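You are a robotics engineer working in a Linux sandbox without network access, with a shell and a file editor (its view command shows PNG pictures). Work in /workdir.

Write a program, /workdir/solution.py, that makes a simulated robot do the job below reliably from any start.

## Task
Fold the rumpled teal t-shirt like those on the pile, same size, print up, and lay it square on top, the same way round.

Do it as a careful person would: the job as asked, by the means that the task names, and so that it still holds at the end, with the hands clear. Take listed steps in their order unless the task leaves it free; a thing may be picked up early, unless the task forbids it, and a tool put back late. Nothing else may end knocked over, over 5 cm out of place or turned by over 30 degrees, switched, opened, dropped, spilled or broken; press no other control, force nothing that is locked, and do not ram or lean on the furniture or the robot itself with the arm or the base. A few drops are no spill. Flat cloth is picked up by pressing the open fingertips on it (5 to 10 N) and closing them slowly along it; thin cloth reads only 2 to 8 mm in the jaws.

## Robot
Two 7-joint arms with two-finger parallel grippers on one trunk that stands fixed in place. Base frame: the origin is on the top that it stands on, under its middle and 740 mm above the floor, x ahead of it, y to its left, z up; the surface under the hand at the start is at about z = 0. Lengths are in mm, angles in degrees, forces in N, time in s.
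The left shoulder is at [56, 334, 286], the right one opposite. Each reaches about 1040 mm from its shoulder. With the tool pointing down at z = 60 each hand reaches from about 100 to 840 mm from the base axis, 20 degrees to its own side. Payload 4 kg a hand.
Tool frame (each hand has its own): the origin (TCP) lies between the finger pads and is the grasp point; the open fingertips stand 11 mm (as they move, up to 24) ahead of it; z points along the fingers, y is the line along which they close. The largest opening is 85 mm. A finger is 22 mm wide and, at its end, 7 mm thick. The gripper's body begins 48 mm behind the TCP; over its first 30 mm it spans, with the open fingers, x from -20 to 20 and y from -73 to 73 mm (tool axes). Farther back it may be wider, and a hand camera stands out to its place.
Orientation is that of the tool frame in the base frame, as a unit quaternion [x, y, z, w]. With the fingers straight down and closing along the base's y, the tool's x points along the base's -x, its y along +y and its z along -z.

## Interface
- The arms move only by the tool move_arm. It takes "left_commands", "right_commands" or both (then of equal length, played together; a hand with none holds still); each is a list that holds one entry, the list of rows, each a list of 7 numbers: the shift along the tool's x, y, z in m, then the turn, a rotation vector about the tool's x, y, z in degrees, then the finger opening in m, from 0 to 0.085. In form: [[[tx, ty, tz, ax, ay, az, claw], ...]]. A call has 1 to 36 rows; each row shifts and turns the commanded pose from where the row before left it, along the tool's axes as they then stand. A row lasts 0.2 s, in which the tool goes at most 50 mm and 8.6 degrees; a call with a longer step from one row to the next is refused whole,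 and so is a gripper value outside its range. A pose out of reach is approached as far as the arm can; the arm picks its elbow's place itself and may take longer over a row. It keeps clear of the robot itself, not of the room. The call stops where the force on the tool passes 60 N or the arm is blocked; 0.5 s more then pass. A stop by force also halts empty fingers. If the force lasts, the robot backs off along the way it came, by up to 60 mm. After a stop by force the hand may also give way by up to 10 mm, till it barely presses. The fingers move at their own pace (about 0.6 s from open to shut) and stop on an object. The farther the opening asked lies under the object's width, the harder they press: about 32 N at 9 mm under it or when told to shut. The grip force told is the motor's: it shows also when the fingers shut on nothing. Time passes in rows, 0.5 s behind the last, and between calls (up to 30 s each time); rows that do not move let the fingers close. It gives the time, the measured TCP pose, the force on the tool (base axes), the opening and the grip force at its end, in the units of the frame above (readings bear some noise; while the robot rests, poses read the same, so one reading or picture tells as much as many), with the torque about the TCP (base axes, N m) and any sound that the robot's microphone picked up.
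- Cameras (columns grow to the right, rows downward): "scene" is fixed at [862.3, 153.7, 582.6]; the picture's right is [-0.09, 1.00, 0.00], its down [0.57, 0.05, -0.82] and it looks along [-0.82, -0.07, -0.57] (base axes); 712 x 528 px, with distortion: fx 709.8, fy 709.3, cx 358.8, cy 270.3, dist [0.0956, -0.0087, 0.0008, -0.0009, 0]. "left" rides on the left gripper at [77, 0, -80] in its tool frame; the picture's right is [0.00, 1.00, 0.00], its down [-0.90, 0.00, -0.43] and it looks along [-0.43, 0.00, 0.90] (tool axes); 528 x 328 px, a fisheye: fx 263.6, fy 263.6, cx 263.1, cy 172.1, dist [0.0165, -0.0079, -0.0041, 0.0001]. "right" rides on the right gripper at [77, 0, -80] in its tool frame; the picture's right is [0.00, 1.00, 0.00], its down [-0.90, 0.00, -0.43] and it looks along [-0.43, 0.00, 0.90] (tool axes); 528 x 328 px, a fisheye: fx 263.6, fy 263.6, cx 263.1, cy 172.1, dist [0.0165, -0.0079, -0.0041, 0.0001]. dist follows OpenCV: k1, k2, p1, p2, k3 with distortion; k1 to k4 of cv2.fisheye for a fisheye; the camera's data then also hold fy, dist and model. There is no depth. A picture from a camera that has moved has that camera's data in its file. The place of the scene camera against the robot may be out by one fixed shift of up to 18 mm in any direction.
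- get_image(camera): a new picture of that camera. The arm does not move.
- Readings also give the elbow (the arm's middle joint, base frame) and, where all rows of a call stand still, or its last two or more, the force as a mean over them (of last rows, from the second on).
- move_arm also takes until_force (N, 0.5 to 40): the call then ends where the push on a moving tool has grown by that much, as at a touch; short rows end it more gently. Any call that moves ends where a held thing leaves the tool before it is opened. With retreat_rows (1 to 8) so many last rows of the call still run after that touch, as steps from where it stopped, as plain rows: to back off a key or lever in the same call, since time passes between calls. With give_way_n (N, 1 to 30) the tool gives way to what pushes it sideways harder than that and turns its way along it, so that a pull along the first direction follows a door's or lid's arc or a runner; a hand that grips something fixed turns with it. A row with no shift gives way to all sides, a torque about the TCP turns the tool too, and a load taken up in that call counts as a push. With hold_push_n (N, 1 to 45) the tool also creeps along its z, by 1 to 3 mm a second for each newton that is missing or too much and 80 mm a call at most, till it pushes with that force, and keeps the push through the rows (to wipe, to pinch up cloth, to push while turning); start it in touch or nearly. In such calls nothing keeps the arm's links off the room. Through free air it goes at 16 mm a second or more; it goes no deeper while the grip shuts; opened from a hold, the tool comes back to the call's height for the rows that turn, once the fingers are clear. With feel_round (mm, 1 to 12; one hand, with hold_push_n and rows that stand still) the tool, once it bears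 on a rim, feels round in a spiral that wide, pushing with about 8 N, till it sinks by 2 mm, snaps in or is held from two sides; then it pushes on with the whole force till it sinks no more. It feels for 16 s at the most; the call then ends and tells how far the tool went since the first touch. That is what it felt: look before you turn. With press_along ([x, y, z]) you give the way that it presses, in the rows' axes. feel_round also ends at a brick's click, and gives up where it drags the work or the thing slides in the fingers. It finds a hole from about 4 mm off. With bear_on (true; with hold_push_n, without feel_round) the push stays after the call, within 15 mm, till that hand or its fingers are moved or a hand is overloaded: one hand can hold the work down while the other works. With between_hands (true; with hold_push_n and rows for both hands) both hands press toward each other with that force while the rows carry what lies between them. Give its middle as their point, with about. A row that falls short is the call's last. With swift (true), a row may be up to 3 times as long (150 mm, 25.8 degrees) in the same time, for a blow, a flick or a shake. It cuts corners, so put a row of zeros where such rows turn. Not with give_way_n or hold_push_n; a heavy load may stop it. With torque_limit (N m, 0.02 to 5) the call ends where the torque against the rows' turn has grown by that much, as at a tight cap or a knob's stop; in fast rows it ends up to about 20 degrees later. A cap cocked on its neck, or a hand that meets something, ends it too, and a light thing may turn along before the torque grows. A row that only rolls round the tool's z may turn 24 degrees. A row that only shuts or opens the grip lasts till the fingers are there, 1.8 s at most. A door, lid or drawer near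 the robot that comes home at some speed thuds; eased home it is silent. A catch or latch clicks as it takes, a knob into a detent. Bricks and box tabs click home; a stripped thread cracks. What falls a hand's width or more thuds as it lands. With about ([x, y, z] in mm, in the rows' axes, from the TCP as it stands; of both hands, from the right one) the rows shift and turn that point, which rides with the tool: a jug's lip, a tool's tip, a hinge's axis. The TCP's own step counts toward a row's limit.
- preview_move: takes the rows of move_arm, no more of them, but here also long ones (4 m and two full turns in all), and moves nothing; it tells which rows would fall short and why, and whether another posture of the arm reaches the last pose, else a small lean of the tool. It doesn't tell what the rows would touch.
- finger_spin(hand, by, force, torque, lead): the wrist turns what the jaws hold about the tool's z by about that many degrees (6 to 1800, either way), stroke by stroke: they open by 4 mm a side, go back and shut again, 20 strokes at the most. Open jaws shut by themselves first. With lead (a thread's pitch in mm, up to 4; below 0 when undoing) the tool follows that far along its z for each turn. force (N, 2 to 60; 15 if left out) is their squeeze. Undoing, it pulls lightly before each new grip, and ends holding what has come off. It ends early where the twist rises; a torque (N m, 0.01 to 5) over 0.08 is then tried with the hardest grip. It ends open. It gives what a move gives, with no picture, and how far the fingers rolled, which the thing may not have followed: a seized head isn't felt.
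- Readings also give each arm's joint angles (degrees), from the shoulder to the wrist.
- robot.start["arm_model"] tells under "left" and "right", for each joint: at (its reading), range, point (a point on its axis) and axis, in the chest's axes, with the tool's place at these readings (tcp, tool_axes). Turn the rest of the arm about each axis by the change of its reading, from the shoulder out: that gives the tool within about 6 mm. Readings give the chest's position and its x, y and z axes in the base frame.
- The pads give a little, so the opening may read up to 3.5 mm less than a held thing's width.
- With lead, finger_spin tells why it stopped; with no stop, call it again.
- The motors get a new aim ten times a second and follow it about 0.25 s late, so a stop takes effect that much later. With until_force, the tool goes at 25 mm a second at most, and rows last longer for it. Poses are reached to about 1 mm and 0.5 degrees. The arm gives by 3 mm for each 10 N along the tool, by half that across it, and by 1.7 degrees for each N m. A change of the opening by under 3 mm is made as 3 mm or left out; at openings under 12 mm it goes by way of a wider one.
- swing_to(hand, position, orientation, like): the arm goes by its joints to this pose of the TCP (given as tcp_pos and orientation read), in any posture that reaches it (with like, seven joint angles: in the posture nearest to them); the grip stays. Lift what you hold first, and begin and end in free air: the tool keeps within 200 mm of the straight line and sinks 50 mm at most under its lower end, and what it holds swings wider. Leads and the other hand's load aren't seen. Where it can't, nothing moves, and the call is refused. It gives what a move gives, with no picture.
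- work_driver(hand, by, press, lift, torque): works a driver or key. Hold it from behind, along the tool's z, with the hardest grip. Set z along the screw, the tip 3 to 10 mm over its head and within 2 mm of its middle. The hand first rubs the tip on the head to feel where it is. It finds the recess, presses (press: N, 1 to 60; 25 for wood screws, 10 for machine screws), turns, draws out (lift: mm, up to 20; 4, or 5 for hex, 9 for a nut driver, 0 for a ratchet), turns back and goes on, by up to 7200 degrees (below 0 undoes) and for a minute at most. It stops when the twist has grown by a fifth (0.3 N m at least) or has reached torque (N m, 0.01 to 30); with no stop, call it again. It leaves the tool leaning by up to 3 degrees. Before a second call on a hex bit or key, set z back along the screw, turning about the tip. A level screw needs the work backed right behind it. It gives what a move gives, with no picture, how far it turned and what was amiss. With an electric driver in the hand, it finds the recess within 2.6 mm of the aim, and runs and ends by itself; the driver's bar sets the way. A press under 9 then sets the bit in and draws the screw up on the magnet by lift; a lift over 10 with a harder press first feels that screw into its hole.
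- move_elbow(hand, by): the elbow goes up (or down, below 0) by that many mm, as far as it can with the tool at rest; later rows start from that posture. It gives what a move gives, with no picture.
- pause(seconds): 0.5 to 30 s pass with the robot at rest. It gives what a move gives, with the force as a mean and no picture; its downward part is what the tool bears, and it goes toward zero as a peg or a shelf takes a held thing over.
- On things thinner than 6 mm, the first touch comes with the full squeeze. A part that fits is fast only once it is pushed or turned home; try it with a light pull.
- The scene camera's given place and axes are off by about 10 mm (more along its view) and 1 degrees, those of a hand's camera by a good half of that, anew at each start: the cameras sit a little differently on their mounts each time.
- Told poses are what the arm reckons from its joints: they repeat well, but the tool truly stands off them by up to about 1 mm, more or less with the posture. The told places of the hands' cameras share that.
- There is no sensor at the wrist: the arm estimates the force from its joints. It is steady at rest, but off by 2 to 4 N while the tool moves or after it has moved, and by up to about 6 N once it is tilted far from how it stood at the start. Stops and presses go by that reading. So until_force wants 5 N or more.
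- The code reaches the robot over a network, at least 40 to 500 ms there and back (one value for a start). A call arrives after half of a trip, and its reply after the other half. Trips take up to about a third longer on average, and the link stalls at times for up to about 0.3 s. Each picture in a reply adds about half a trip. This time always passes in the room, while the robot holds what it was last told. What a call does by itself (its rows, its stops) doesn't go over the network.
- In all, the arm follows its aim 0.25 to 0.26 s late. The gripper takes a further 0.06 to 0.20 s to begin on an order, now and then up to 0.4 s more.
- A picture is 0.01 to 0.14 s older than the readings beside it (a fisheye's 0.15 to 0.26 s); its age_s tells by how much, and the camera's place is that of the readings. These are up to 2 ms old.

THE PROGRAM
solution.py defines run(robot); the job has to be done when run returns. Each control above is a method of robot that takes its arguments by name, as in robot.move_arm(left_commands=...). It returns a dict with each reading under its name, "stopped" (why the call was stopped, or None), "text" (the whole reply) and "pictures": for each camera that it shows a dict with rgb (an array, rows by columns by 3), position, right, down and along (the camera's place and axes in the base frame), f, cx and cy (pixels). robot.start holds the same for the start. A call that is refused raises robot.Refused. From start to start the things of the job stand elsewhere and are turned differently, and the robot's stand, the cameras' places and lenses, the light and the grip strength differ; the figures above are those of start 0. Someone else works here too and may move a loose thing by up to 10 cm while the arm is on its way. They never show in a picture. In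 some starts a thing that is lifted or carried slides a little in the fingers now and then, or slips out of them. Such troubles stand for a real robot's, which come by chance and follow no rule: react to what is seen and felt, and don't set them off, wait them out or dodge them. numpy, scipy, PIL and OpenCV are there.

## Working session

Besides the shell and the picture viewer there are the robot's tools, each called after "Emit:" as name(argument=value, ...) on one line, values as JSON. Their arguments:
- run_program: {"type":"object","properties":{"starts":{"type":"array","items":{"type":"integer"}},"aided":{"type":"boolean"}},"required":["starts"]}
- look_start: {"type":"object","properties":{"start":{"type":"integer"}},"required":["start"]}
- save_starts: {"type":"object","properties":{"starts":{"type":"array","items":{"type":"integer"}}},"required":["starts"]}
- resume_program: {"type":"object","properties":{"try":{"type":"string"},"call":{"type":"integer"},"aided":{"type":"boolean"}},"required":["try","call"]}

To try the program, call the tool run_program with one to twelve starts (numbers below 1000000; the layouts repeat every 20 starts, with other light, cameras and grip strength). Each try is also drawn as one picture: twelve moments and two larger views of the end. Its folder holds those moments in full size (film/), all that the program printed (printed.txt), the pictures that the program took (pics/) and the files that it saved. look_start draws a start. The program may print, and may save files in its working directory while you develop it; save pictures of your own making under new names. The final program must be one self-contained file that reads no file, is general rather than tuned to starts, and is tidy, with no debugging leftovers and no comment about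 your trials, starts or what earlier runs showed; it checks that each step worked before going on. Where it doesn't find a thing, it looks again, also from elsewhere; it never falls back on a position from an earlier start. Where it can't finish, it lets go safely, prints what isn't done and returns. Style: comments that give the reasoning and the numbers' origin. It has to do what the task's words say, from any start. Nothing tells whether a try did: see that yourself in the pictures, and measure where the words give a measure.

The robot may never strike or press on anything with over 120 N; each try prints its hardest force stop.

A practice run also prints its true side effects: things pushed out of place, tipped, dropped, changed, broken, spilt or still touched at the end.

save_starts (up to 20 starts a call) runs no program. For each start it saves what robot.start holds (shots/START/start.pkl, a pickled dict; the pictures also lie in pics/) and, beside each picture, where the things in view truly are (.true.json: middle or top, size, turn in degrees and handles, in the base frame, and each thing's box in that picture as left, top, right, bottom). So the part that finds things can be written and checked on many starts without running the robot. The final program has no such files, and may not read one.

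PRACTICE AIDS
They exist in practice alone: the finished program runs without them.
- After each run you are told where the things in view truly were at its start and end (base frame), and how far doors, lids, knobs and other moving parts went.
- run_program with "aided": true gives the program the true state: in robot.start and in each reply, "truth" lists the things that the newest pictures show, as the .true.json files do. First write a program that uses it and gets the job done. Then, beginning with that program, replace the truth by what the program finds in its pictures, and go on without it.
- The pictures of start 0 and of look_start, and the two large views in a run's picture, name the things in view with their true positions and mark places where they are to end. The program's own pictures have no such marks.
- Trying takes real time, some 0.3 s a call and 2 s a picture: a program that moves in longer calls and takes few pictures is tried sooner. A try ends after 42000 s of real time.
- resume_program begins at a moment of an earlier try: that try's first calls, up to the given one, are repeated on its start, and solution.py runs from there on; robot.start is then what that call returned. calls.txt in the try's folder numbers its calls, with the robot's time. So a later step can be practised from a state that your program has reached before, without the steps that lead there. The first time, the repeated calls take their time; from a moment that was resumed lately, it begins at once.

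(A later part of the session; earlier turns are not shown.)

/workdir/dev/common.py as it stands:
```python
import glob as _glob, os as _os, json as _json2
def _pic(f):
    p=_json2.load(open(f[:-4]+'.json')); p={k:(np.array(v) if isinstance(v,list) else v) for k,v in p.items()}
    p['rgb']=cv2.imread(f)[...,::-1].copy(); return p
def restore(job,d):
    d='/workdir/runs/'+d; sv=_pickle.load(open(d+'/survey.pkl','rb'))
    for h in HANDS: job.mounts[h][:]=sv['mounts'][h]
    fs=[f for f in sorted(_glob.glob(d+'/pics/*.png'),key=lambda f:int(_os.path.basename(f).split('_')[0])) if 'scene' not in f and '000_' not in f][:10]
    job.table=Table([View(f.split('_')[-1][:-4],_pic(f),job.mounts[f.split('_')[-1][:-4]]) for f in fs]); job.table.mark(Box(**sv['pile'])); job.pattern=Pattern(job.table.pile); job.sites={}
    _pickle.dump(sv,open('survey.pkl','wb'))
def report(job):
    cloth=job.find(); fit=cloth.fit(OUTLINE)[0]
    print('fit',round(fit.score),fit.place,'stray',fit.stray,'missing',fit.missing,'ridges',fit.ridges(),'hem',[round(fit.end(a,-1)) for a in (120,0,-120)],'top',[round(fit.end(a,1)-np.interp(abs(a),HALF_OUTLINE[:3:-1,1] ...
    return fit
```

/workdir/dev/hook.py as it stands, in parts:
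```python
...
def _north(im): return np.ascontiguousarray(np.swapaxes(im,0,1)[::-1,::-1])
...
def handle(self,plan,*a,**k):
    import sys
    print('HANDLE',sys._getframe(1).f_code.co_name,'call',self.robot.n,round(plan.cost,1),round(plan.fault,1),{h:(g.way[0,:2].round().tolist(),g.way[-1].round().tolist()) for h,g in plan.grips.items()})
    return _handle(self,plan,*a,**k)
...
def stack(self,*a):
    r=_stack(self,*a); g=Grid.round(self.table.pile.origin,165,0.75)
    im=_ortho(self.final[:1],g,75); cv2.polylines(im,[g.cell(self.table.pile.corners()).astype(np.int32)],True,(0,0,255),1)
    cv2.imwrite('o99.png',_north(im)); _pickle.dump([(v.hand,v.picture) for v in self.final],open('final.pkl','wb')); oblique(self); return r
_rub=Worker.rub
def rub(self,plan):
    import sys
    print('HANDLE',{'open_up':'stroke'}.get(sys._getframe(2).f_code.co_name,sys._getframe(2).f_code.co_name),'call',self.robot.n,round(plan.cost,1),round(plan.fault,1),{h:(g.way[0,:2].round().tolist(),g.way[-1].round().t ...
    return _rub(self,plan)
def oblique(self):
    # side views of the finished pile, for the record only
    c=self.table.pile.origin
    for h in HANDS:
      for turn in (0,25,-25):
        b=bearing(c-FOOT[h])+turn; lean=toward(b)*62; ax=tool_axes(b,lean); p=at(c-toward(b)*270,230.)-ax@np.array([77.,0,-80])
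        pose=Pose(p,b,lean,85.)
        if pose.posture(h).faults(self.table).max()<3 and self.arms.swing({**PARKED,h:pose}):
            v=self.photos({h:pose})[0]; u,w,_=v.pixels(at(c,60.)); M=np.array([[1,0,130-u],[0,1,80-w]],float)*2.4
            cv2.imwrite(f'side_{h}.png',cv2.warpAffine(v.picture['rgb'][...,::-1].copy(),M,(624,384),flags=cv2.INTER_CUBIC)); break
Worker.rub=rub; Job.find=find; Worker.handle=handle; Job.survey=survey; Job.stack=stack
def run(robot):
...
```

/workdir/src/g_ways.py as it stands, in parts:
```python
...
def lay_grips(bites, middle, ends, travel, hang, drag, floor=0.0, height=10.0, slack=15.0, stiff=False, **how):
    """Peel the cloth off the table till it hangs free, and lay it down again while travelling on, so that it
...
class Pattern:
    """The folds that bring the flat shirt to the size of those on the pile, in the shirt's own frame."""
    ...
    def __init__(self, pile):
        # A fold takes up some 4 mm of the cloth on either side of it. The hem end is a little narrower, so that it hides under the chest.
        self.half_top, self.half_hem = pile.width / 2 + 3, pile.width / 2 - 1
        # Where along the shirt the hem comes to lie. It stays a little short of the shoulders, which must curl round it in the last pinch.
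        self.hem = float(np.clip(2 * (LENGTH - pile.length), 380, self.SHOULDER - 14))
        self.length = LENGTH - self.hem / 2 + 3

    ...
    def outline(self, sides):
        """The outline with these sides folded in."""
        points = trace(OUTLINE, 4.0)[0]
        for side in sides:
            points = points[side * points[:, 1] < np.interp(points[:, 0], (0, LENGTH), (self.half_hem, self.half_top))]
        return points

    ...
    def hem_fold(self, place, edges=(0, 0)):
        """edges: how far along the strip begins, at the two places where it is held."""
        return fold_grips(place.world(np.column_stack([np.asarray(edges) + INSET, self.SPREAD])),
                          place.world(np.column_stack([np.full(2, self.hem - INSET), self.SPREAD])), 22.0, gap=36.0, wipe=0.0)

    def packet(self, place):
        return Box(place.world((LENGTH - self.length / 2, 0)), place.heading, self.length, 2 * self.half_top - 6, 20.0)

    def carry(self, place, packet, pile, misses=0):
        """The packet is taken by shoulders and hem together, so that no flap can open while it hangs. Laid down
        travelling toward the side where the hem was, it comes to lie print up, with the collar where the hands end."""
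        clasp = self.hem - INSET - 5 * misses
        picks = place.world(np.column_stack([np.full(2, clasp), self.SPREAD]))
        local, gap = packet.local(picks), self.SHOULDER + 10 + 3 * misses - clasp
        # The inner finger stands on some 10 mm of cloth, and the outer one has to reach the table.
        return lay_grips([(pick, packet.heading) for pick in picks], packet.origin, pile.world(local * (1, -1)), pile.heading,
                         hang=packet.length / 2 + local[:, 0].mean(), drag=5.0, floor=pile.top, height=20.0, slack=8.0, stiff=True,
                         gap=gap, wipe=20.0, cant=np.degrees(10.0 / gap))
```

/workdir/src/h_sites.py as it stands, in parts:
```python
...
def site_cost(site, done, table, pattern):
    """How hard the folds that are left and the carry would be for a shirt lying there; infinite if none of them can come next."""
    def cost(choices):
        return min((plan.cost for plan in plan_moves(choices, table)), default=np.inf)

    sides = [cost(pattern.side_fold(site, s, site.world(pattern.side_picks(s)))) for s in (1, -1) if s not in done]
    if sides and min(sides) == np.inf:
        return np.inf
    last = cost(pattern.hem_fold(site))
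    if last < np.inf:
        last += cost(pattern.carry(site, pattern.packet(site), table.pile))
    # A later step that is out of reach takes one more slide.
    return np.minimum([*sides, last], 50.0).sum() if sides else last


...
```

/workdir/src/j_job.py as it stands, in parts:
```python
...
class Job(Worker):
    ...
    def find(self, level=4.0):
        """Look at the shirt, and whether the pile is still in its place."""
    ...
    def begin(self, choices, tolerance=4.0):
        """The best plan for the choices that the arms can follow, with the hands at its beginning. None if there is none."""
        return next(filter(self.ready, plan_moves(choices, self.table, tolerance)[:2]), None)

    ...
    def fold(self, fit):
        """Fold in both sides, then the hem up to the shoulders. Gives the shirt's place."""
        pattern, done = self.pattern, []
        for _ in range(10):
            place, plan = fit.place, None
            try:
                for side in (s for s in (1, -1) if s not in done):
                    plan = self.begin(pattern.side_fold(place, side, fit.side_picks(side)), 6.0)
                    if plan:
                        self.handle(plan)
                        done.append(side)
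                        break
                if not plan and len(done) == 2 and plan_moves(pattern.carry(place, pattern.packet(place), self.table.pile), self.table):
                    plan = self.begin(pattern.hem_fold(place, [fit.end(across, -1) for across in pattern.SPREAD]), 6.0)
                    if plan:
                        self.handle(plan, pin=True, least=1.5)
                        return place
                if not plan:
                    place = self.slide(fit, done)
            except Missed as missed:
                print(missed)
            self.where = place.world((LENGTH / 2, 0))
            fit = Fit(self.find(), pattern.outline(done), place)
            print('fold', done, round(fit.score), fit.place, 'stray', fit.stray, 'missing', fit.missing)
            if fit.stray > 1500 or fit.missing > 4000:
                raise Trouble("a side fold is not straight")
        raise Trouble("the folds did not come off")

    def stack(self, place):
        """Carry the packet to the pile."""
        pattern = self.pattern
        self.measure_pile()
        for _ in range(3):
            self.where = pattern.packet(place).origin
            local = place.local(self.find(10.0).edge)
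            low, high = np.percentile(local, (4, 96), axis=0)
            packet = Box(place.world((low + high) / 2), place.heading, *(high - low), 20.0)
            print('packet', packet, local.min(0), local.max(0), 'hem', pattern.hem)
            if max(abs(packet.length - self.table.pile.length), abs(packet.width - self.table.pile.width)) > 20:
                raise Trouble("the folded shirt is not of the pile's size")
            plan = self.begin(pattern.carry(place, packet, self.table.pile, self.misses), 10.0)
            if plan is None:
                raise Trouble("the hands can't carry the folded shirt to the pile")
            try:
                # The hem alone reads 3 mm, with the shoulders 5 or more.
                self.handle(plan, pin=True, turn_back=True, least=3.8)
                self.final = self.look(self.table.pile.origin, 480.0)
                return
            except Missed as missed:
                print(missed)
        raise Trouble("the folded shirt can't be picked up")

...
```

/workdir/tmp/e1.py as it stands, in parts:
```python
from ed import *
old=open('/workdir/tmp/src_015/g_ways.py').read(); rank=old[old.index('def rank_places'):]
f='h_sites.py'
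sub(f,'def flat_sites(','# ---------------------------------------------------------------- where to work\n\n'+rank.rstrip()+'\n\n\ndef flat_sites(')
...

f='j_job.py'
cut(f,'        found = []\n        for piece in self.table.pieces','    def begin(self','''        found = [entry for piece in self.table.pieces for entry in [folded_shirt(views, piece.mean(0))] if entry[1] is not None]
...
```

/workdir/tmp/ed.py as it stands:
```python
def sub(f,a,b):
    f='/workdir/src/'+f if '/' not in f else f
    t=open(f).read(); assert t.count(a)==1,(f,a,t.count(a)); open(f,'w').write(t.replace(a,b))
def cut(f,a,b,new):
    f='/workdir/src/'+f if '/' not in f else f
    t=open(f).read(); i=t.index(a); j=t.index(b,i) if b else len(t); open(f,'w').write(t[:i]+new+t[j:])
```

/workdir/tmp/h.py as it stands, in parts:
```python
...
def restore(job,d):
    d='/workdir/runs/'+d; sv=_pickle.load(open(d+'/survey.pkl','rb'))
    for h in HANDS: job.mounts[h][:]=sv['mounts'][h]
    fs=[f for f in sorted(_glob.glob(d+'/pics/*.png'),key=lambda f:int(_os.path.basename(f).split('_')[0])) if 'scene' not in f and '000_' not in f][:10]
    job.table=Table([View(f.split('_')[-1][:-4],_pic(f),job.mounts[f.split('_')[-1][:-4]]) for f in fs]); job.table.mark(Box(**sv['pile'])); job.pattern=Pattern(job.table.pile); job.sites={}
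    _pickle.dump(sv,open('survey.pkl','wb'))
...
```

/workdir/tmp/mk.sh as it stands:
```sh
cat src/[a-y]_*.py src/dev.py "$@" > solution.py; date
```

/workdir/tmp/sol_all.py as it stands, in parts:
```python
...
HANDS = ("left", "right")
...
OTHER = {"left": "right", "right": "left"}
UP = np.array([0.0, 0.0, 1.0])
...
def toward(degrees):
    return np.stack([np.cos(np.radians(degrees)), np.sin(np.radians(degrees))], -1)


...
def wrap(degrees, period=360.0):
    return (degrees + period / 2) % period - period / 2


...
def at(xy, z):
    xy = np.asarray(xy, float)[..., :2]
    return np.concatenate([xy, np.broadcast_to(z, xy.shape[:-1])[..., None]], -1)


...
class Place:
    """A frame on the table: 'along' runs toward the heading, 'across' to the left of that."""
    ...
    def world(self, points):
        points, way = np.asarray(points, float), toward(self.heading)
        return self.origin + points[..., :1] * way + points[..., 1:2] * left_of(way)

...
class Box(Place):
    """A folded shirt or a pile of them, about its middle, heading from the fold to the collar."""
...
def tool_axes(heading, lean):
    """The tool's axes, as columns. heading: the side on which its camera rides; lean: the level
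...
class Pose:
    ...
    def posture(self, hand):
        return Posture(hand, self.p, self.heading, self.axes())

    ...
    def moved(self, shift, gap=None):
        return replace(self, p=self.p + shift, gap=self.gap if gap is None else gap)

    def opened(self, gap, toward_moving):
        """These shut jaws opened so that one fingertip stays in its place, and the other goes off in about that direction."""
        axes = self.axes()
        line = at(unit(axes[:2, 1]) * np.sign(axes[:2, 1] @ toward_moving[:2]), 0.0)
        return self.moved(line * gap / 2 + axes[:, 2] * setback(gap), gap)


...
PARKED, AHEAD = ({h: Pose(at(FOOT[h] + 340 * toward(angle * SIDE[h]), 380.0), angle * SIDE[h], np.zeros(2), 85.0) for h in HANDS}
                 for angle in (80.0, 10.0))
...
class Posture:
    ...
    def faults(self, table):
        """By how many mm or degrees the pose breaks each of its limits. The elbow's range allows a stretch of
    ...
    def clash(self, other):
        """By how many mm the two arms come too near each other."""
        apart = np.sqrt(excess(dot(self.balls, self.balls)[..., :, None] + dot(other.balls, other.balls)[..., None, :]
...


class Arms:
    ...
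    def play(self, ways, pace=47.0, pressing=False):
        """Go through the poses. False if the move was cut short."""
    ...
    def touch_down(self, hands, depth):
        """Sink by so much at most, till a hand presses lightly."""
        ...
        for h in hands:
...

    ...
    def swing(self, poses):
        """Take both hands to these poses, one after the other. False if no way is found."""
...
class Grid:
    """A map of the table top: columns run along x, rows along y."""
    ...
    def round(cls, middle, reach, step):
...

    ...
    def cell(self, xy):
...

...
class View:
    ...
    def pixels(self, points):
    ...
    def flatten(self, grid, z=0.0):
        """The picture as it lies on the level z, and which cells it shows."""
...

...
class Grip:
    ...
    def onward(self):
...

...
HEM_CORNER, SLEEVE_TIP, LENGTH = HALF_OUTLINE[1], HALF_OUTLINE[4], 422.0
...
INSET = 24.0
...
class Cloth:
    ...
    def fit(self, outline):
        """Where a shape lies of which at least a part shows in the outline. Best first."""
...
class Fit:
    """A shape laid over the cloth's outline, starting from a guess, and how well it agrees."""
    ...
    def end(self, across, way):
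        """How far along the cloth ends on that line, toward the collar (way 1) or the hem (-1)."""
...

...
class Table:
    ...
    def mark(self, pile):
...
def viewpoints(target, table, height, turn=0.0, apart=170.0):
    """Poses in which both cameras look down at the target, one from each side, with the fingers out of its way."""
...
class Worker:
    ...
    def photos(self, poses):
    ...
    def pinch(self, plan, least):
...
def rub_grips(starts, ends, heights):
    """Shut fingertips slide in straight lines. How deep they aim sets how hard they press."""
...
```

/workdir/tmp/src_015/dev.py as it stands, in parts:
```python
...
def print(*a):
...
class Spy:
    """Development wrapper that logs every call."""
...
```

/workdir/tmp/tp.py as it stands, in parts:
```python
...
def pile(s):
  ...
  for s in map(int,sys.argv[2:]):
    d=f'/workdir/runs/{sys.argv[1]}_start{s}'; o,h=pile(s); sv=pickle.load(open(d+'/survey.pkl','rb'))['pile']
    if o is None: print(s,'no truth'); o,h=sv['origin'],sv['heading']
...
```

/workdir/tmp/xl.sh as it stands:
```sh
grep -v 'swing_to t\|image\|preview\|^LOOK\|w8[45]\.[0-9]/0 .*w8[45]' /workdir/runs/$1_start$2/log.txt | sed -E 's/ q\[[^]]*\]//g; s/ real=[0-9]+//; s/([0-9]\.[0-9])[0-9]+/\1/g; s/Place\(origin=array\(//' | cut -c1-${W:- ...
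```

View /workdir/runs/018_start1/film.png

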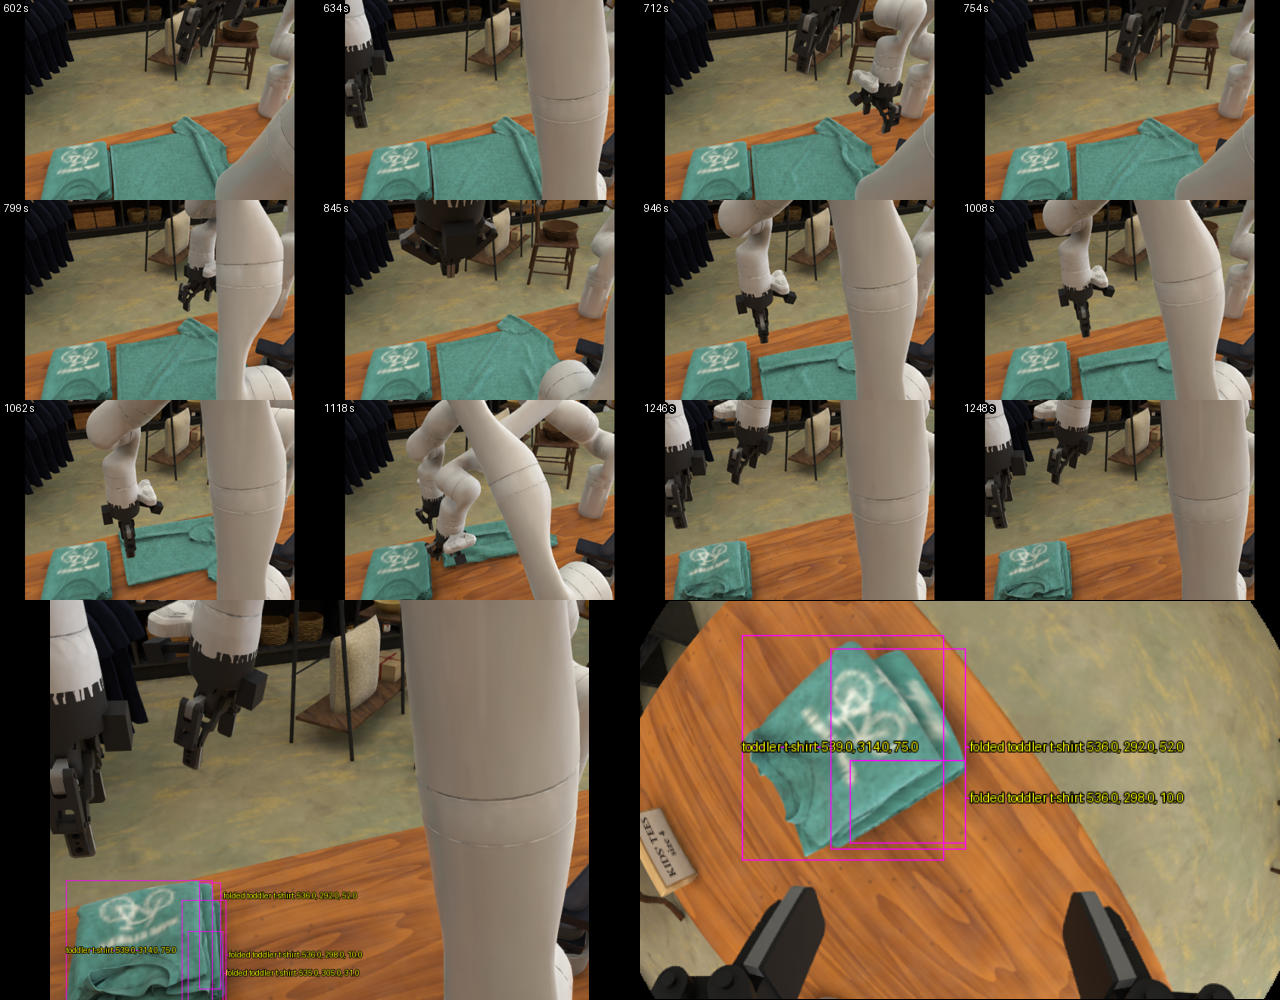

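View /workdir/tmp/a.png

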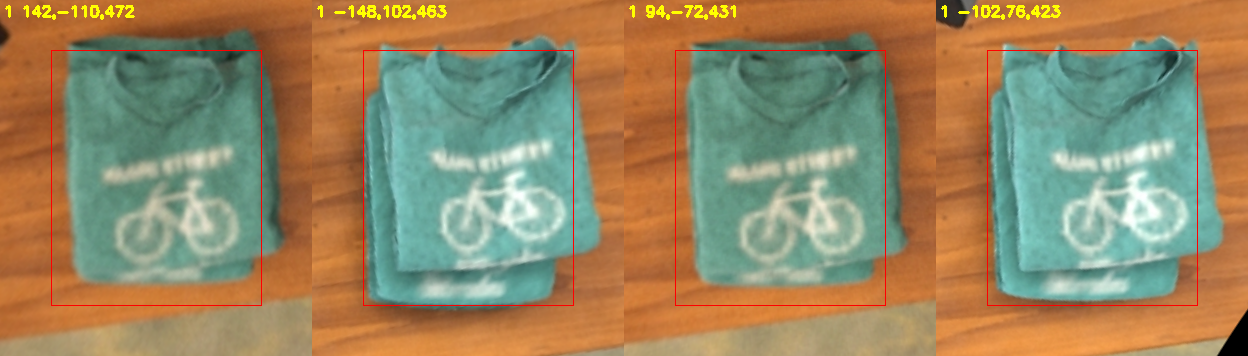

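```bash
cd /workdir && head -3 runs/018_start1/calls.txt | cut -c1-150; grep -n '' runs/018_start1/calls.txt | sed -n '300,322p' | cut -c1-110; tail -2 runs/018_start1/calls.txt | cut -c1-110; grep -n '#14[2-9]\|#15[0-2]' runs/018_start1/log.txt | cut -c1-90; tail -3 runs/018_start1/log.txt | cut -c1-100
```

```text
1 8.0 s swing_to
2 16.7 s swing_to
3 18.9 s move_arm
300:300 1072.9 s move_arm
301:301 1076.3 s swing_to
302:302 1081.0 s swing_to
303:303 1082.9 s move_arm
304:304 1083.4 s get_image
305:305 1084.2 s get_image
306:306 1090.1 s swing_to
307:307 1096.0 s swing_to
308:308 1097.4 s move_arm
309:309 1097.9 s get_image
310:310 1098.6 s get_image
311:311 1107.7 s swing_to
312:312 1115.4 s swing_to
313:313 1116.0 s preview_move
314:314 1117.8 s move_arm
315:315 1120.8 s move_arm
316:316 1125.6 s move_arm
317:317 1128.5 s move_arm
318:318 1131.3 s move_arm
319:319 1136.5 s swing_to
320:320 1140.0 s swing_to
321:321 1141.9 s move_arm
322:322 1142.4 s get_image
356 1246.4 s get_image
357 1247.2 s get_image
165:  #142 image right {"own_corners":[[476,142,13],[507,113,15],[215,-47,17],[282,-131,14
166:  #143 image left {"own_corners":[[476,142,13],[507,113,15],[215,-47,17],[282,-131,14]
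167:  #144 swing_to t=1090.1 real=725 | l [284,118,461] F[-1,1,-1] w85.2/0 q[52,-9,-3,88,1
168:  #145 swing_to t=1096.0 real=728 | r [283,-131,462] F[-1,0,0] w85.2/0 q[53,-10,-1,89,
169:  #146 move_arm t=1097.4 real=729 | l [284,118,462] F[-1,0,0] w85.2/0 q[52,-9,-3,88,12
170:  #147 image right {"own_corners":[[476,142,13],[507,113,15],[215,-47,17],[282,-131,14
171:  #148 image left {"own_corners":[[476,142,13],[507,113,15],[215,-47,17],[282,-131,14]
174:  #149 swing_to t=1107.7 real=738 | l [539,83,185] F[-1,0,0] w85.2/0 q[22,31,-2,89,-8,
175:  #150 swing_to t=1115.4 real=742 | r [441,187,186] F[1,0,-2] w85.2/0 q[66,61,-1,34,27
176:  #151 preview_move every row is in reach
178:  #152 move_arm t=1117.8 real=743 | l [540,80,69] F[0,0,0] w35.7/0 q[28,43,3,90,-6,42,
  #193 move_arm t=1245.9 real=1117 | l [483,365,353] F[-1,0,0] w85.2/0 q[-3,12,0,84,3,80,-38] | r [4
  #194 image left {"own_corners":[[449,358,83],[504,414,81],[490,283,83],[558,366,72]],"neck":[483,3
  #195 image right {"own_corners":[[449,358,83],[504,414,81],[490,283,83],[558,366,72]],"neck":[483,
```

```bash
cd /workdir && rm -rf tmp/src_018 && cp -r src tmp/src_018 && cd tmp && cat > e.py <<'EOF'
from ed import *
cut('g_ways.py','    def carry(self',None,'''    def carry(self, packet, pile, misses=0):
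        """The packet is taken by its fold, which clamps all flaps and leaves the collar uncreased. Trailed onto the pile
        from beyond its collar end, it comes to lie print up."""
        inset = INSET + 4 * misses
        local = np.column_stack([np.full(2, inset - packet.length / 2), self.SPREAD])
        # The inner finger stands on some 10 mm of cloth, and the outer one has to reach the table.
        return lay_grips([(pick, packet.heading + 180) for pick in packet.world(local)], packet.world((-0.25 * packet.length, 0)),
                         pile.world(local * (1, -1)), pile.heading + 180, hang=packet.length - inset, drag=60.0, floor=pile.top,
                         height=20.0, slack=8.0, gap=inset + 18, wipe=0.0, cant=np.degrees(10.0 / (inset + 18)))
''')
sub('g_ways.py','380, self.SHOULDER - 14))','360, self.SHOULDER - 14))')
sub('g_ways.py','2 * (LENGTH - pile.length), 3','2 * (LENGTH - pile.length - 8), 3')
sub('h_sites.py','pattern.carry(site, pattern.packet(site), table.pile)','pattern.carry(pattern.packet(site), table.pile)')
sub('j_job.py','pattern.carry(place, pattern.packet(place), self.table.pile)','pattern.carry(pattern.packet(place), self.table.pile)')
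sub('j_job.py','pattern.carry(place, packet, self.table.pile, self.misses)','pattern.carry(packet, self.table.pile, self.misses)')
cut('/workdir/dev/hook.py','def oblique(self):','Worker.rub=rub','''def oblique(self,tag=''):
    # side views of the finished pile, for the record only
    c=self.table.pile.origin; ims=[]; used=[]
    for rel in (0,180,90,-90,30,-30,60,-60,150,-150,120,-120):
      for h in HANDS:
       for dist,z in ((270,200.),(230,230.)):
        b=wrap(self.table.pile.heading+180+rel); lean=toward(b)*60; ax=tool_axes(b,lean); p=at(c-toward(b)*dist,z)-ax@np.array([77.,0,-80])
        pose=Pose(p,b,lean,85.)
        if len(used)<2 and all(abs(wrap(rel-u))>50 for u in used) and pose.posture(h).faults(self.table).max()<3 and pose.posture(h).clash(PARKED[OTHER[h]].posture(OTHER[h]))<1 and self.arms.swing({**PARKED,h:pose}):
            v=self.photos({h:pose})[0]; u,w,_=v.pixels(at(c,60.)); M=np.array([[1,0,140-u],[0,1,80-w]],float)*2.2
            im=cv2.warpAffine(v.picture['rgb'][...,::-1].copy(),M,(616,356),flags=cv2.INTER_CUBIC); cv2.putText(im,f'{rel}',(3,16),0,0.55,(0,255,255),2); ims.append(im); used.append(rel)
    if ims: cv2.imwrite(f'side{tag}.png',np.hstack(ims))
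def topview(self,views,tag=''):
    pl=self.table.pile; g=Grid((-160,-140),(160,140),0.9); g0=Grid((-160,-140),(160,140),0.9); g.xy=pl.world(g0.xy); ims=[]
    for v in views[:2]:
        im=v.flatten(g,pl.top+18)[0][...,::-1].astype(np.uint8).copy()
        cv2.polylines(im,[g0.cell([(114.5,94.5),(-114.5,94.5),(-114.5,-94.5),(114.5,-94.5)]).astype(np.int32)],True,(0,0,255),1); ims.append(_north(im))
    cv2.imwrite(f'top{tag}.png',np.hstack(ims))
''')
sub('/workdir/dev/hook.py','oblique(self); return r','topview(self,self.final); oblique(self); return r')
EOF
python3 e.py; cd ..; cat > dev/x2.py <<'EOF'
def run(robot):
  try:
    job=Job(Spy(robot)); restore(job,'018_start1'); job.table.mark(Box(np.array([535.3,290.4]),127.,223.,181.8,56.)); pattern=job.pattern=Pattern(job.table.pile)
    place=Place(np.array([497.8,131.6]),220.5); job.where=place.world((211,0)); fit=Fit(job.find(),pattern.outline([1,-1]),place); place=fit.place
    job.handle(job.begin(pattern.hem_fold(place, [fit.end(across, -1) for across in pattern.SPREAD]), 6.0), pin=True, least=1.5)
    job.stack(place)
  except Trouble as t: print(t)
  except Exception: print(_tb.format_exc()); raise
EOF
cat > tmp/fv.py <<'EOF'
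# final views: python3 tmp/fv.py RUN start...
import sys,glob,cv2,numpy as np,os
rows=[]
for s in sys.argv[2:]:
    d=f'/workdir/runs/{sys.argv[1]}_start{s}'
    for f in sorted(glob.glob(d+'/top*.png')):
        r=np.zeros((356,1856,3),np.uint8); t=cv2.imread(f); r[:,:t.shape[1]]=t; g=f.replace('/top','/side')
        if os.path.exists(g): t=cv2.imread(g); r[:,624:624+t.shape[1]]=t
        cv2.putText(r,s+' '+os.path.basename(f)[3:-4],(3,16),0,0.55,(0,255,255),2); rows.append(r)
cv2.imwrite('/workdir/tmp/a.png',np.vstack(rows))
EOF
cat dev/hook.py dev/common.py dev/x2.py > tmp/h.py; bash tmp/mk.sh tmp/h.py; sed -n 1,30p tmp/t15.py; cat tmp/load.py
```

```text
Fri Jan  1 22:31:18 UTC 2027
# tables for all layouts, with sites
import sys; sys.path.insert(0,'/workdir/tmp')
from load import *; import time
from multiprocessing import Pool
S=source(); np.set_printoptions(precision=0,suppress=True,legacy='1.25')
M=pickle.load(open('/workdir/tmp/mounts.pkl','rb')); P=pickle.load(open('/workdir/tmp/piles.pkl','rb'))
def mk(i):
    j=S.Job.__new__(S.Job); j.mounts=M[i]['mounts']; j.table=S.Table([S.View(p[0],p[1],j.mounts[p[0]]) for p in hand_pics(survey_dir(i))])
    j.table.mark(S.Box(**P[i])); j.pattern=S.Pattern(j.table.pile); j.sites={}; j.released=np.zeros((0,2)); j.misses=0; return j
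def one(i):
    j=mk(i); T=j.table; g=T.grid; im=np.dstack([(T.room(g.xy)>0)*120]*3).astype(np.uint8); im[T.from_fixtures<0]=(255,0,0); out=f'{i}'; t=time.time()
    for side,col in ((1,(0,255,0)),(-1,(0,128,255))):
        ss=j.rated(S.fold_sites(T,j.pattern,[],lambda p:0.,45.,side),[]); out+=f' | {len(ss)}'
        for c,site in ss[:1]:
            cv2.polylines(im,[g.cell(site.world(S.OUTLINE)).astype(np.int32)],True,col,1); out+=f' {c:.0f} {site.origin} {site.heading:.0f} {j.sites[(*site.origin,site.heading)]:.0f}'
    c,p=next(S.spreads(T,np.array([0,1.]),np.zeros(2))); cv2.polylines(im,[g.cell(p.world([(0,220),(0,-220),(-290,0)])).astype(np.int32)],True,(255,255,0),1); out+=f' | spread {c:.0f}'
    c,p=next(S.lanes(T,np.array([350,0.]))); cv2.polylines(im,[g.cell(p.world([(-30,15),(0,0),(-480,0)])).astype(np.int32)],False,(255,0,255),1); out+=f' lane {c:.0f} t {time.time()-t:.0f}'
    im=north(im[110:490,160:450]); cv2.putText(im,str(i),(5,35),0,1.0,(0,255,255),2); return im,out
if __name__=='__main__':
    R=Pool(2).map(one,[int(a) for a in sys.argv[1:]] or range(20),1); print('\n'.join(r[1] for r in R)); ims=[r[0] for r in R]
    while len(ims)%5: ims.append(ims[0]*0)
    cv2.imwrite('/workdir/tmp/a.png',np.vstack([np.hstack(ims[r:r+5]) for r in range(0,len(ims),5)]))
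import glob, json, os, sys, pickle, cv2, numpy as np
def source(*extra):
    ns={'__name__':'sol'}; import types; m=types.ModuleType('sol'); sys.modules['sol']=m
    txt=''.join(open(f).read() for f in sorted(glob.glob('/workdir/src/[a-y]_*.py')))
    exec(compile(txt,'sol_all','exec'),m.__dict__); open('/workdir/tmp/sol_all.py','w').write(txt)
    return m
def pic(f):
    p=json.load(open(f[:-4]+'.json')); p={k:(np.array(v) if isinstance(v,list) else v) for k,v in p.items()}
    p['rgb']=cv2.imread(f)[...,::-1].copy(); return p
def hand_pics(d):
    return [(f.split('_')[-1][:-4],pic(f),f) for f in sorted(glob.glob(d+'/pics/*.png')) if 'scene' not in f and '000_' not in f]
def survey_dir(i): return f'/workdir/runs/{"007" if i<12 else "008"}_start{i}'
def north(im): return np.ascontiguousarray(np.swapaxes(im,0,1)[::-1,::-1])
```

Emit:
resume_program(try="018_start1", call=310, aided=true)

```text
start 1: the program ran to its end; ended at 1416 s after 95 calls; force stops 1, the hardest at 63 N; side effects: kids pile was pushed out of place; kids pile is still touched; kids tee is still touched; picture: runs/019_start1/film.png
truly, at the start (base frame, mm): toddler t-shirt middle [292.0, 15.0, 26.0], its own corners (two of the hem, then the upper outer ends) [[279.0, 29.0, 1.0], [283.0, -38.0, 1.0], [287.0, -80.0, 5.0], [267.0, 110.0, 1.0]], the middle of its top edge [240.0, -88.0, 1.0], 24% lying open; folded toddler t-shirt middle [536.0, 292.0, 52.0], turned 37.0 degrees; folded toddler t-shirt middle [535.0, 305.0, 31.0], turned 38.0 degrees; folded toddler t-shirt middle [536.0, 298.0, 10.0], turned 36.0 degrees; size sign middle [332.0, 686.0, 45.0], turned 45.0 degrees
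truly, at the end (base frame, mm): toddler t-shirt middle [520.0, 211.0, 72.0], its own corners (two of the hem, then the upper outer ends) [[415.0, 196.0, 65.0], [487.0, 291.0, 67.0], [455.0, 209.0, 70.0], [474.0, 274.0, 67.0]], the middle of its top edge [435.0, 290.0, 46.0], 29% lying open; folded toddler t-shirt middle [521.0, 232.0, 31.0], turned 56.0 degrees; folded toddler t-shirt middle [533.0, 216.0, 50.0], turned 57.0 degrees; folded toddler t-shirt middle [522.0, 229.0, 10.0], turned 51.0 degrees; size sign middle [332.0, 686.0, 45.0], turned 45.0 degrees
```

```bash
cd /workdir && export OMP_NUM_THREADS=1; W=260 bash tmp/xl.sh 019 1 | cut -c1-260; grep -n 'stop\|image' runs/019_start1/log.txt | cut -c1-220 | tail -22; python3 tmp/fv.py 019 1; ls runs/019_start1
```

```text
HANDLE run call 13 3.0 1.9 {'left': ([528.0, 71.0], [273.0, -153.0, 22.0]), 'right': ([433.0, 168.0], [183.0, -51.0, 22.0])}
  #14 move_arm t=1147.2 | l [540,85,69] F[0,-1,0] w35.7/0 | r [437,187,70] F[0,1,-2] w36.0/0
  #15 move_arm t=1150.1 | l [529,73,28] F[1,1,6] w2.4/38 | r [428,174,30] F[2,2,4] w3.3/44
  #16 move_arm t=1155.2 | l [275,-152,47] F[0,-1,2] w2.4/38 | r [180,-51,47] F[2,1,0] w3.3/44
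  #17 move_arm t=1158.2 | l [275,-152,36] F[-2,0,1] w2.4/38 | r [180,-51,39] F[1,-1,2] w3.3/44 stopped in row 10 (right hand): the force on the tool changed by as much as was asked; the commanded pose now lies on the row's line, as far along as the tool got
  #18 move_arm t=1161.7 | l [261,-164,205] F[0,1,0] w36.0/0 | r [166,-62,206] F[2,2,-1] w36.0/0
PILE Box(origin=array([535.9, 290.8]), heading=127.5, length=222.9, width=182.7, top=56.0)
packet Box(origin=array([264.1, -67.6]), heading=221.3, length=219.3, width=179.3, top=20.0) [197.6 -92.3] [421.9  88. ] hem 382.0
HANDLE stack call 41 2.4 0.2 {'left': ([373.0, -62.0], [642.0, 264.0, 76.0]), 'right': ([284.0, 40.0], [534.0, 181.0, 76.0])}
  #42 move_arm t=1233.7 | l [393,-44,72] F[-1,0,2] w42.3/0 | r [297,62,74] F[-1,0,0] w42.0/0
  #43 move_arm t=1236.6 | l [380,-57,30] F[2,3,12] w6.9/39 | r [285,52,33] F[4,3,14] w2.7/20
  #44 move_arm t=1240.5 | l [376,-56,186] F[0,1,-2] w39.9/0 | r [281,48,185] F[1,0,-1] w40.5/0
a pinch came up short
packet Box(origin=array([261.3, -70.7]), heading=221.3, length=220.3, width=178.6, top=20.0) [201.5 -92.9] [426.1  87.9] hem 382.0
HANDLE stack call 57 2.4 0.1 {'left': ([368.0, -67.0], [640.0, 267.0, 76.0]), 'right': ([278.0, 35.0], [532.0, 184.0, 76.0])}
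  #58 move_arm t=1287.1 | l [387,-48,71] F[-1,-1,0] w46.5/0 | r [293,58,72] F[1,0,1] w46.5/0
  #59 move_arm t=1290.1 | l [374,-62,30] F[1,2,11] w7.2/31 | r [279,47,32] F[4,2,13] w2.7/19
  #60 move_arm t=1294.0 | l [370,-62,186] F[-1,0,0] w39.9/0 | r [276,44,185] F[0,0,0] w40.5/0
a pinch came up short
packet Box(origin=array([255.9, -75. ]), heading=221.3, length=220.1, width=178.6, top=20.0) [208.6 -92.9] [433.3  88. ] hem 382.0
HANDLE stack call 73 2.3 0.2 {'left': ([359.0, -74.0], [637.0, 270.0, 76.0]), 'right': ([270.0, 28.0], [530.0, 187.0, 76.0])}
  #74 move_arm t=1338.7 | l [381,-53,70] F[-2,2,0] w50.4/0 | r [286,52,72] F[1,0,0] w50.4/0
  #75 move_arm t=1341.7 | l [366,-69,29] F[2,2,13] w8.1/26 | r [270,39,32] F[5,3,13] w6.3/19
  #76 move_arm t=1348.9 | l [486,465,296] F[-1,-1,-2] w7.2/23 | r [373,376,296] F[0,2,-1] w3.9/44
  #77 move_arm t=1351.9 | l [638,272,101] F[-2,0,3] w7.2/23 | r [524,190,104] F[0,3,4] w3.9/44
  #78 move_arm t=1354.3 | l [639,271,98] F[-3,0,4] w7.2/23 | r [525,190,103] F[-1,2,2] w3.6/44 stopped in row 7 (left hand): the force on the tool changed by as much as was asked; the commanded pose now lies on the row's line, as far along as the tool got
  #79 move_arm t=1357.8 | l [652,255,258] F[-1,0,0] w49.5/0 | r [542,165,258] F[1,0,0] w50.4/0
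  #92 move_arm t=1404.9 | l [504,528,93] F[-2,0,-2] w85.2/0
the left arm was stopped on its way
29:  #27 image left {"own_corners":[[200,-108,8],[224,-141,13],[218,-50,14],[283,-129,9]],"neck":[190,-143,2],"lies_open":0.27,"top_z":39.0}
30:  #28 image right {"own_corners":[[200,-108,8],[224,-141,13],[218,-50,14],[283,-129,9]],"neck":[190,-143,2],"lies_open":0.27,"top_z":39.0}
35:  #32 image right {"own_corners":[[200,-108,8],[224,-141,13],[218,-50,14],[283,-129,9]],"neck":[190,-143,2],"lies_open":0.27,"top_z":39.0}
36:  #33 image left {"own_corners":[[200,-108,8],[224,-141,13],[218,-50,14],[283,-129,9]],"neck":[190,-143,2],"lies_open":0.27,"top_z":39.0}
40:  #37 image right {"own_corners":[[200,-108,8],[224,-141,13],[218,-50,14],[283,-129,9]],"neck":[190,-143,2],"lies_open":0.27,"top_z":39.0}
41:  #38 image left {"own_corners":[[200,-108,8],[224,-141,13],[218,-50,14],[283,-129,9]],"neck":[190,-143,2],"lies_open":0.27,"top_z":39.0}
55:  #48 image right {"own_corners":[[196,-109,8],[220,-144,14],[215,-53,14],[279,-133,9]],"neck":[186,-146,2],"lies_open":0.27,"top_z":38.0}
56:  #49 image left {"own_corners":[[196,-109,8],[220,-144,14],[215,-53,14],[279,-133,9]],"neck":[186,-146,2],"lies_open":0.27,"top_z":38.0}
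60:  #53 image right {"own_corners":[[196,-109,8],[220,-144,14],[215,-53,14],[279,-133,9]],"neck":[186,-146,2],"lies_open":0.27,"top_z":38.0}
61:  #54 image left {"own_corners":[[196,-109,8],[220,-144,14],[215,-53,14],[279,-133,9]],"neck":[186,-146,2],"lies_open":0.27,"top_z":38.0}
75:  #64 image right {"own_corners":[[191,-112,8],[215,-148,14],[210,-57,14],[274,-137,9]],"neck":[181,-150,2],"lies_open":0.27,"top_z":38.0}
76:  #65 image left {"own_corners":[[191,-112,8],[215,-148,14],[210,-57,14],[274,-137,9]],"neck":[181,-150,2],"lies_open":0.27,"top_z":38.0}
80:  #69 image right {"own_corners":[[191,-112,8],[215,-148,14],[210,-57,14],[274,-137,9]],"neck":[181,-150,2],"lies_open":0.27,"top_z":38.0}
81:  #70 image left {"own_corners":[[191,-112,8],[215,-148,14],[210,-57,14],[274,-137,9]],"neck":[181,-150,2],"lies_open":0.27,"top_z":38.0}
92:  #78 move_arm t=1354.3 real=1469 | l [639,271,98] F[-3,0,4] w7.2/23 q[17,50,25,73,-24,63,-26] | r [525,190,103] F[-1,2,2] w3.6/44 q[48,61,-10,44,18,71,147] stopped in row 7 (left hand): the force on the tool changed 
97:  #83 image left {"own_corners":[[425,312,70],[526,386,67],[468,313,76],[507,368,68]],"neck":[475,398,51],"lies_open":0.3,"top_z":99.0}
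98:  #84 image right {"own_corners":[[425,312,70],[526,386,67],[468,313,76],[507,368,68]],"neck":[475,398,51],"lies_open":0.3,"top_z":99.0}
102:  #88 image left {"own_corners":[[425,312,70],[526,386,67],[468,313,76],[507,368,68]],"neck":[475,398,51],"lies_open":0.3,"top_z":99.0}
103:  #89 image right {"own_corners":[[425,312,70],[526,386,67],[468,313,76],[507,368,68]],"neck":[475,398,51],"lies_open":0.3,"top_z":99.0}
107:  #93 image left {"own_corners":[[425,312,70],[526,386,67],[468,313,76],[507,368,68]],"neck":[475,398,51],"lies_open":0.3,"top_z":99.0}
109:  #95 swing_to t=1415.8 real=1619 | l [426,280,72] F[2,4,16] w82.8/0 q[8,57,-2,77,2,89,-13] stopped (left hand): the force on the tool passed its limit at 63 N (the readings are from after the stop); the commanded po
110:the left arm was stopped on its way
calls.txt
film
film.png
final.pkl
log.txt
o01.pkl
o01.png
o02.pkl
o02.png
o03.pkl
o03.png
o04.pkl
o04.png
o99.png
pics
printed.txt
solution.py
survey.pkl
top.png
```

View /workdir/tmp/a.png

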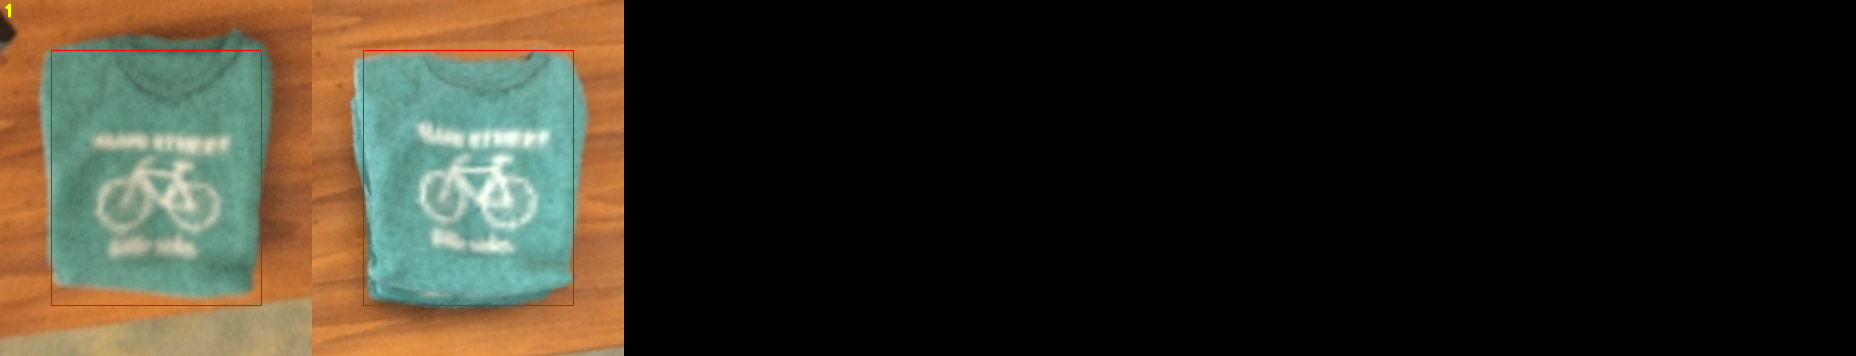

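```bash
cd /workdir/tmp && cat > e.py <<'EOF'
from ed import *
sub('/workdir/dev/hook.py',"and self.arms.swing({**PARKED,h:pose}):\n            v=self.photos({h:pose})[0];","and pose.moved(UP*170).posture(h).faults(self.table).max()<3 and self.arms.swing({**PARKED,h:pose.moved(UP*170)}):\n            v=self.photos({h:pose})[0]; self.arms.play({h:[pose.moved(UP*170)]});")
sub('/workdir/dev/hook.py',"if len(used)<2 and","if len(used)<n and")
sub('/workdir/dev/hook.py',"def oblique(self,tag=''):","def oblique(self,tag='',n=1):")
EOF
python3 e.py; cd ..; cat >> dev/common.py <<'EOF'
def hemmed(robot,hem):
    job=Job(Spy(robot)); restore(job,'018_start1'); job.table.mark(Box(np.array([535.3,290.4]),127.,223.,181.8,56.)); pattern=job.pattern=Pattern(job.table.pile)
    pattern.hem=hem; pattern.length=LENGTH-hem/2-4
    place=Place(np.array([497.8,131.6]),220.5)
    job.handle(job.begin(pattern.hem_fold(place, [1,1]), 6.0), pin=True, least=1.5)
    job.where = pattern.packet(place).origin
    local = place.local(job.find(10.0).edge)
    low, high = np.percentile(local, (4, 96), axis=0)
    packet = Box(place.world((low + high) / 2), place.heading, *(high - low), 20.0)
    print('packet', packet, local.min(0), local.max(0), 'hem', pattern.hem)
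    return job,place,packet
def shot(job,tag,n=1):
    ps=viewpoints(job.table.pile.origin,job.table,440.,turn=45.,apart=130.); job.arms.swing(ps); v=job.photos(ps); topview(job,v,tag); _pickle.dump([(w.hand,w.picture) for w in v],open(f'final{tag}.pkl','wb'))
    t=job.robot.truth; L=job.table.pile.local
    print('TRUTH',tag,'neck',L(t['neck']),t['neck'][2],'corners',L(t['own_corners']).round().tolist(),t['top_z'],'pile',job.robot.pile['centre'],job.robot.pile['yaw']); oblique(job,tag,n)
def pressrub(job,starts,ends,heights):
    plan=job.begin(rub_grips(np.array(starts),np.array(ends),heights)); job.rub(plan)
EOF
cat > dev/x2.py <<'EOF'
def run(robot):
  try:
    job,place,packet=hemmed(robot,382.); pattern=job.pattern; pile=job.table.pile
    clasp=362.; SP=np.array([70.,-70.])
    picks = place.world(np.column_stack([np.full(2, clasp), SP]))
    local, gap = packet.local(picks), 414 + 12 - clasp
    plan=job.begin(lay_grips([(pick, packet.heading) for pick in picks], packet.origin, pile.world(local * (1, -1)), pile.heading,
                         hang=packet.length / 2 + local[:, 0].mean(), drag=5.0, floor=pile.top, height=20.0, slack=8.0, stiff=True,
                         gap=gap, wipe=0.0, cant=np.degrees(12.0 / gap)),10.)
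    arms=job.arms; job.pinch(plan,2.0); ways=plan.ways
    arms.play({h:w[1:7] for h,w in ways.items()}); job.robot.get_image(camera='scene'); arms.play({h:w[7:] for h,w in ways.items()})
    arms.touch_down(ways,16.); on=plan.grips['left'].onward()
    arms.play({h:[arms.aim[h].opened(g,on) for g in (12,25,40,55,70,70,70)]+[arms.aim[h].opened(70,on).moved(UP*z) for z in (30,160)] for h in ways})
    shot(job,'a')
    for s in (1,-1):
        pressrub(job,pile.world([(45,70*s),(-60,-10*s)]),pile.world([(125,70*s),(-60,-10*s)]),(74.,64.))
    shot(job,'b')
  except Trouble as t: print(t)
  except Exception: print(_tb.format_exc()); raise
EOF
cat dev/hook.py dev/common.py dev/x2.py > tmp/h.py; bash tmp/mk.sh tmp/h.py
```

```text
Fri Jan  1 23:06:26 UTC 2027
```

Emit:
resume_program(try="018_start1", call=310, aided=true)

```text
start 1: the program ran to its end; ended at 1323 s after 62 calls; force stops 0; side effects: none; picture: runs/020_start1/film.png
truly, at the start (base frame, mm): toddler t-shirt middle [292.0, 15.0, 26.0], its own corners (two of the hem, then the upper outer ends) [[279.0, 29.0, 1.0], [283.0, -38.0, 1.0], [287.0, -80.0, 5.0], [267.0, 110.0, 1.0]], the middle of its top edge [240.0, -88.0, 1.0], 24% lying open; folded toddler t-shirt middle [536.0, 292.0, 52.0], turned 37.0 degrees; folded toddler t-shirt middle [535.0, 305.0, 31.0], turned 38.0 degrees; folded toddler t-shirt middle [536.0, 298.0, 10.0], turned 36.0 degrees; size sign middle [332.0, 686.0, 45.0], turned 45.0 degrees
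truly, at the end (base frame, mm): toddler t-shirt middle [542.0, 317.0, 73.0], its own corners (two of the hem, then the upper outer ends) [[444.0, 353.0, 76.0], [490.0, 406.0, 82.0], [509.0, 285.0, 78.0], [544.0, 376.0, 72.0]], the middle of its top edge [492.0, 381.0, 81.0], 27% lying open; folded toddler t-shirt middle [536.0, 292.0, 52.0], turned 37.0 degrees; size sign middle [332.0, 686.0, 45.0], turned 45.0 degrees; folded toddler t-shirt middle [535.0, 305.0, 31.0], turned 38.0 degrees; folded toddler t-shirt middle [536.0, 298.0, 10.0], turned 36.0 degrees
```

```bash
cd /workdir && export OMP_NUM_THREADS=1; W=170 bash tmp/xl.sh 020 1; python3 tmp/fv.py 020 1; ls runs/020_start1/pics | grep scene
```

```text
HANDLE hemmed call 3 3.6 2.4 {'left': ([523.0, 64.0], [270.0, -153.0, 22.0]), 'right': ([435.0, 167.0], [181.0, -49.0, 22.0])}
  #4 move_arm t=1117.7 | l [533,79,69] F[-1,-1,0] w35.7/0 | r [438,186,70] F[0,0,-1] w35.7/0
  #5 move_arm t=1120.7 | l [522,66,29] F[0,-1,5] w2.7/44 | r [429,173,30] F[2,2,5] w3.3/42
  #6 move_arm t=1125.2 | l [273,-152,46] F[-1,1,0] w2.7/44 | r [178,-48,49] F[1,-1,1] w3.3/42
  #7 move_arm t=1128.2 | l [274,-151,36] F[-2,-1,3] w2.7/44 | r [179,-48,40] F[1,-2,3] w3.3/42 stopped in row 10 (right hand): the force on the tool changed by as much as
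  #8 move_arm t=1131.1 | l [259,-164,207] F[0,2,-2] w36.0/0 | r [162,-60,206] F[0,1,-2] w36.0/0
packet Box(origin=array([260.5, -67.7]), heading=220.5, length=216.1, width=182.0, top=20.0) [200.8 -94.6] [421.   88.8] hem 382.0
  #22 move_arm t=1177.6 | l [151,-75,68] F[2,0,0] w64.5/0 | r [248,-188,71] F[1,1,1] w64.5/0
  #23 move_arm t=1181.3 | l [176,-56,30] F[-1,1,12] w7.2/24 | r [274,-167,29] F[1,2,8] w7.2/28
  #24 move_arm t=1187.4 | l [544,160,266] F[1,2,-2] w6.0/19 | r [655,234,269] F[-1,-1,-1] w6.3/24
  #26 move_arm t=1190.7 | l [447,292,101] F[-1,1,2] w6.3/20 | r [558,366,108] F[0,0,5] w6.3/24
  #27 move_arm t=1192.7 | l [447,292,100] F[-1,1,5] w6.3/19 | r [558,366,109] F[0,0,2] w6.3/24 stopped in row 5 (left hand): the force on the tool changed by as much as w
  #28 move_arm t=1197.0 | l [428,320,207] F[0,1,0] w70.8/0 | r [536,395,193] F[0,1,0] w70.5/0 right hand out of reach, approached as far as the arm can: row 10 (row 10: j
TRUTH a neck [ 56.2 -19.4] 99.0 corners [[106.0, 36.0], [119.0, -36.0], [11.0, 23.0], [64.0, -59.0]] 118.0 pile [536.0, 292.0, 52.0] 37.0
  #36 move_arm t=1232.5 | l [507,527,94] F[0,-2,-1] w85.2/0
  #38 move_arm t=1234.9 | l [506,527,264] F[-2,-1,-1] w85.2/0
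HANDLE run call 41 0.8 0.1 {'left': ([452.0, 284.0], [404.0, 348.0, 74.0]), 'right': ([579.0, 249.0], [579.0, 249.0, 64.0])}
  #42 move_arm t=1262.2 | l [452,286,144] F[0,1,0] w0.0/36 | r [576,245,135] F[0,1,0] w0.0/35
  #43 move_arm t=1263.8 | l [452,286,99] F[-2,1,3] w0.0/35 | r [577,246,96] F[1,0,5] w0.0/35
  #44 move_arm t=1266.7 | l [405,349,98] F[1,-1,0] w0.0/35 | r [577,245,96] F[1,0,7] w0.0/35
  #45 move_arm t=1269.4 | l [405,349,258] F[-1,0,-1] w0.0/35 | r [574,242,246] F[1,1,0] w0.0/35
HANDLE run call 48 0.4 0.0 {'left': ([564.0, 368.0], [516.0, 432.0, 74.0]), 'right': ([563.0, 236.0], [563.0, 236.0, 64.0])}
  #49 move_arm t=1282.6 | l [565,369,143] F[0,-1,0] w0.0/35 | r [561,234,135] F[0,0,0] w0.0/35
  #50 move_arm t=1284.2 | l [563,369,99] F[-1,0,2] w0.0/36 | r [564,233,96] F[2,1,8] w0.0/35
  #51 move_arm t=1288.0 | l [516,432,99] F[0,-1,1] w0.0/36 | r [563,234,96] F[1,0,7] w0.0/36
  #52 move_arm t=1289.8 | l [515,431,258] F[-1,0,-2] w0.0/35 | r [559,231,248] F[1,0,0] w0.0/35
TRUTH b neck [ 98.4 -19.9] 81.0 corners [[105.0, 35.0], [120.0, -33.0], [12.0, 24.0], [63.0, -58.0]] 96.0 pile [536.0, 292.0, 52.0] 37.0
  #60 move_arm t=1320.4 | l [506,527,93] F[-2,0,0] w84.9/0
  #62 move_arm t=1323.1 | l [506,528,265] F[-2,-2,-2] w84.9/0
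389_scene.json
389_scene.png
```

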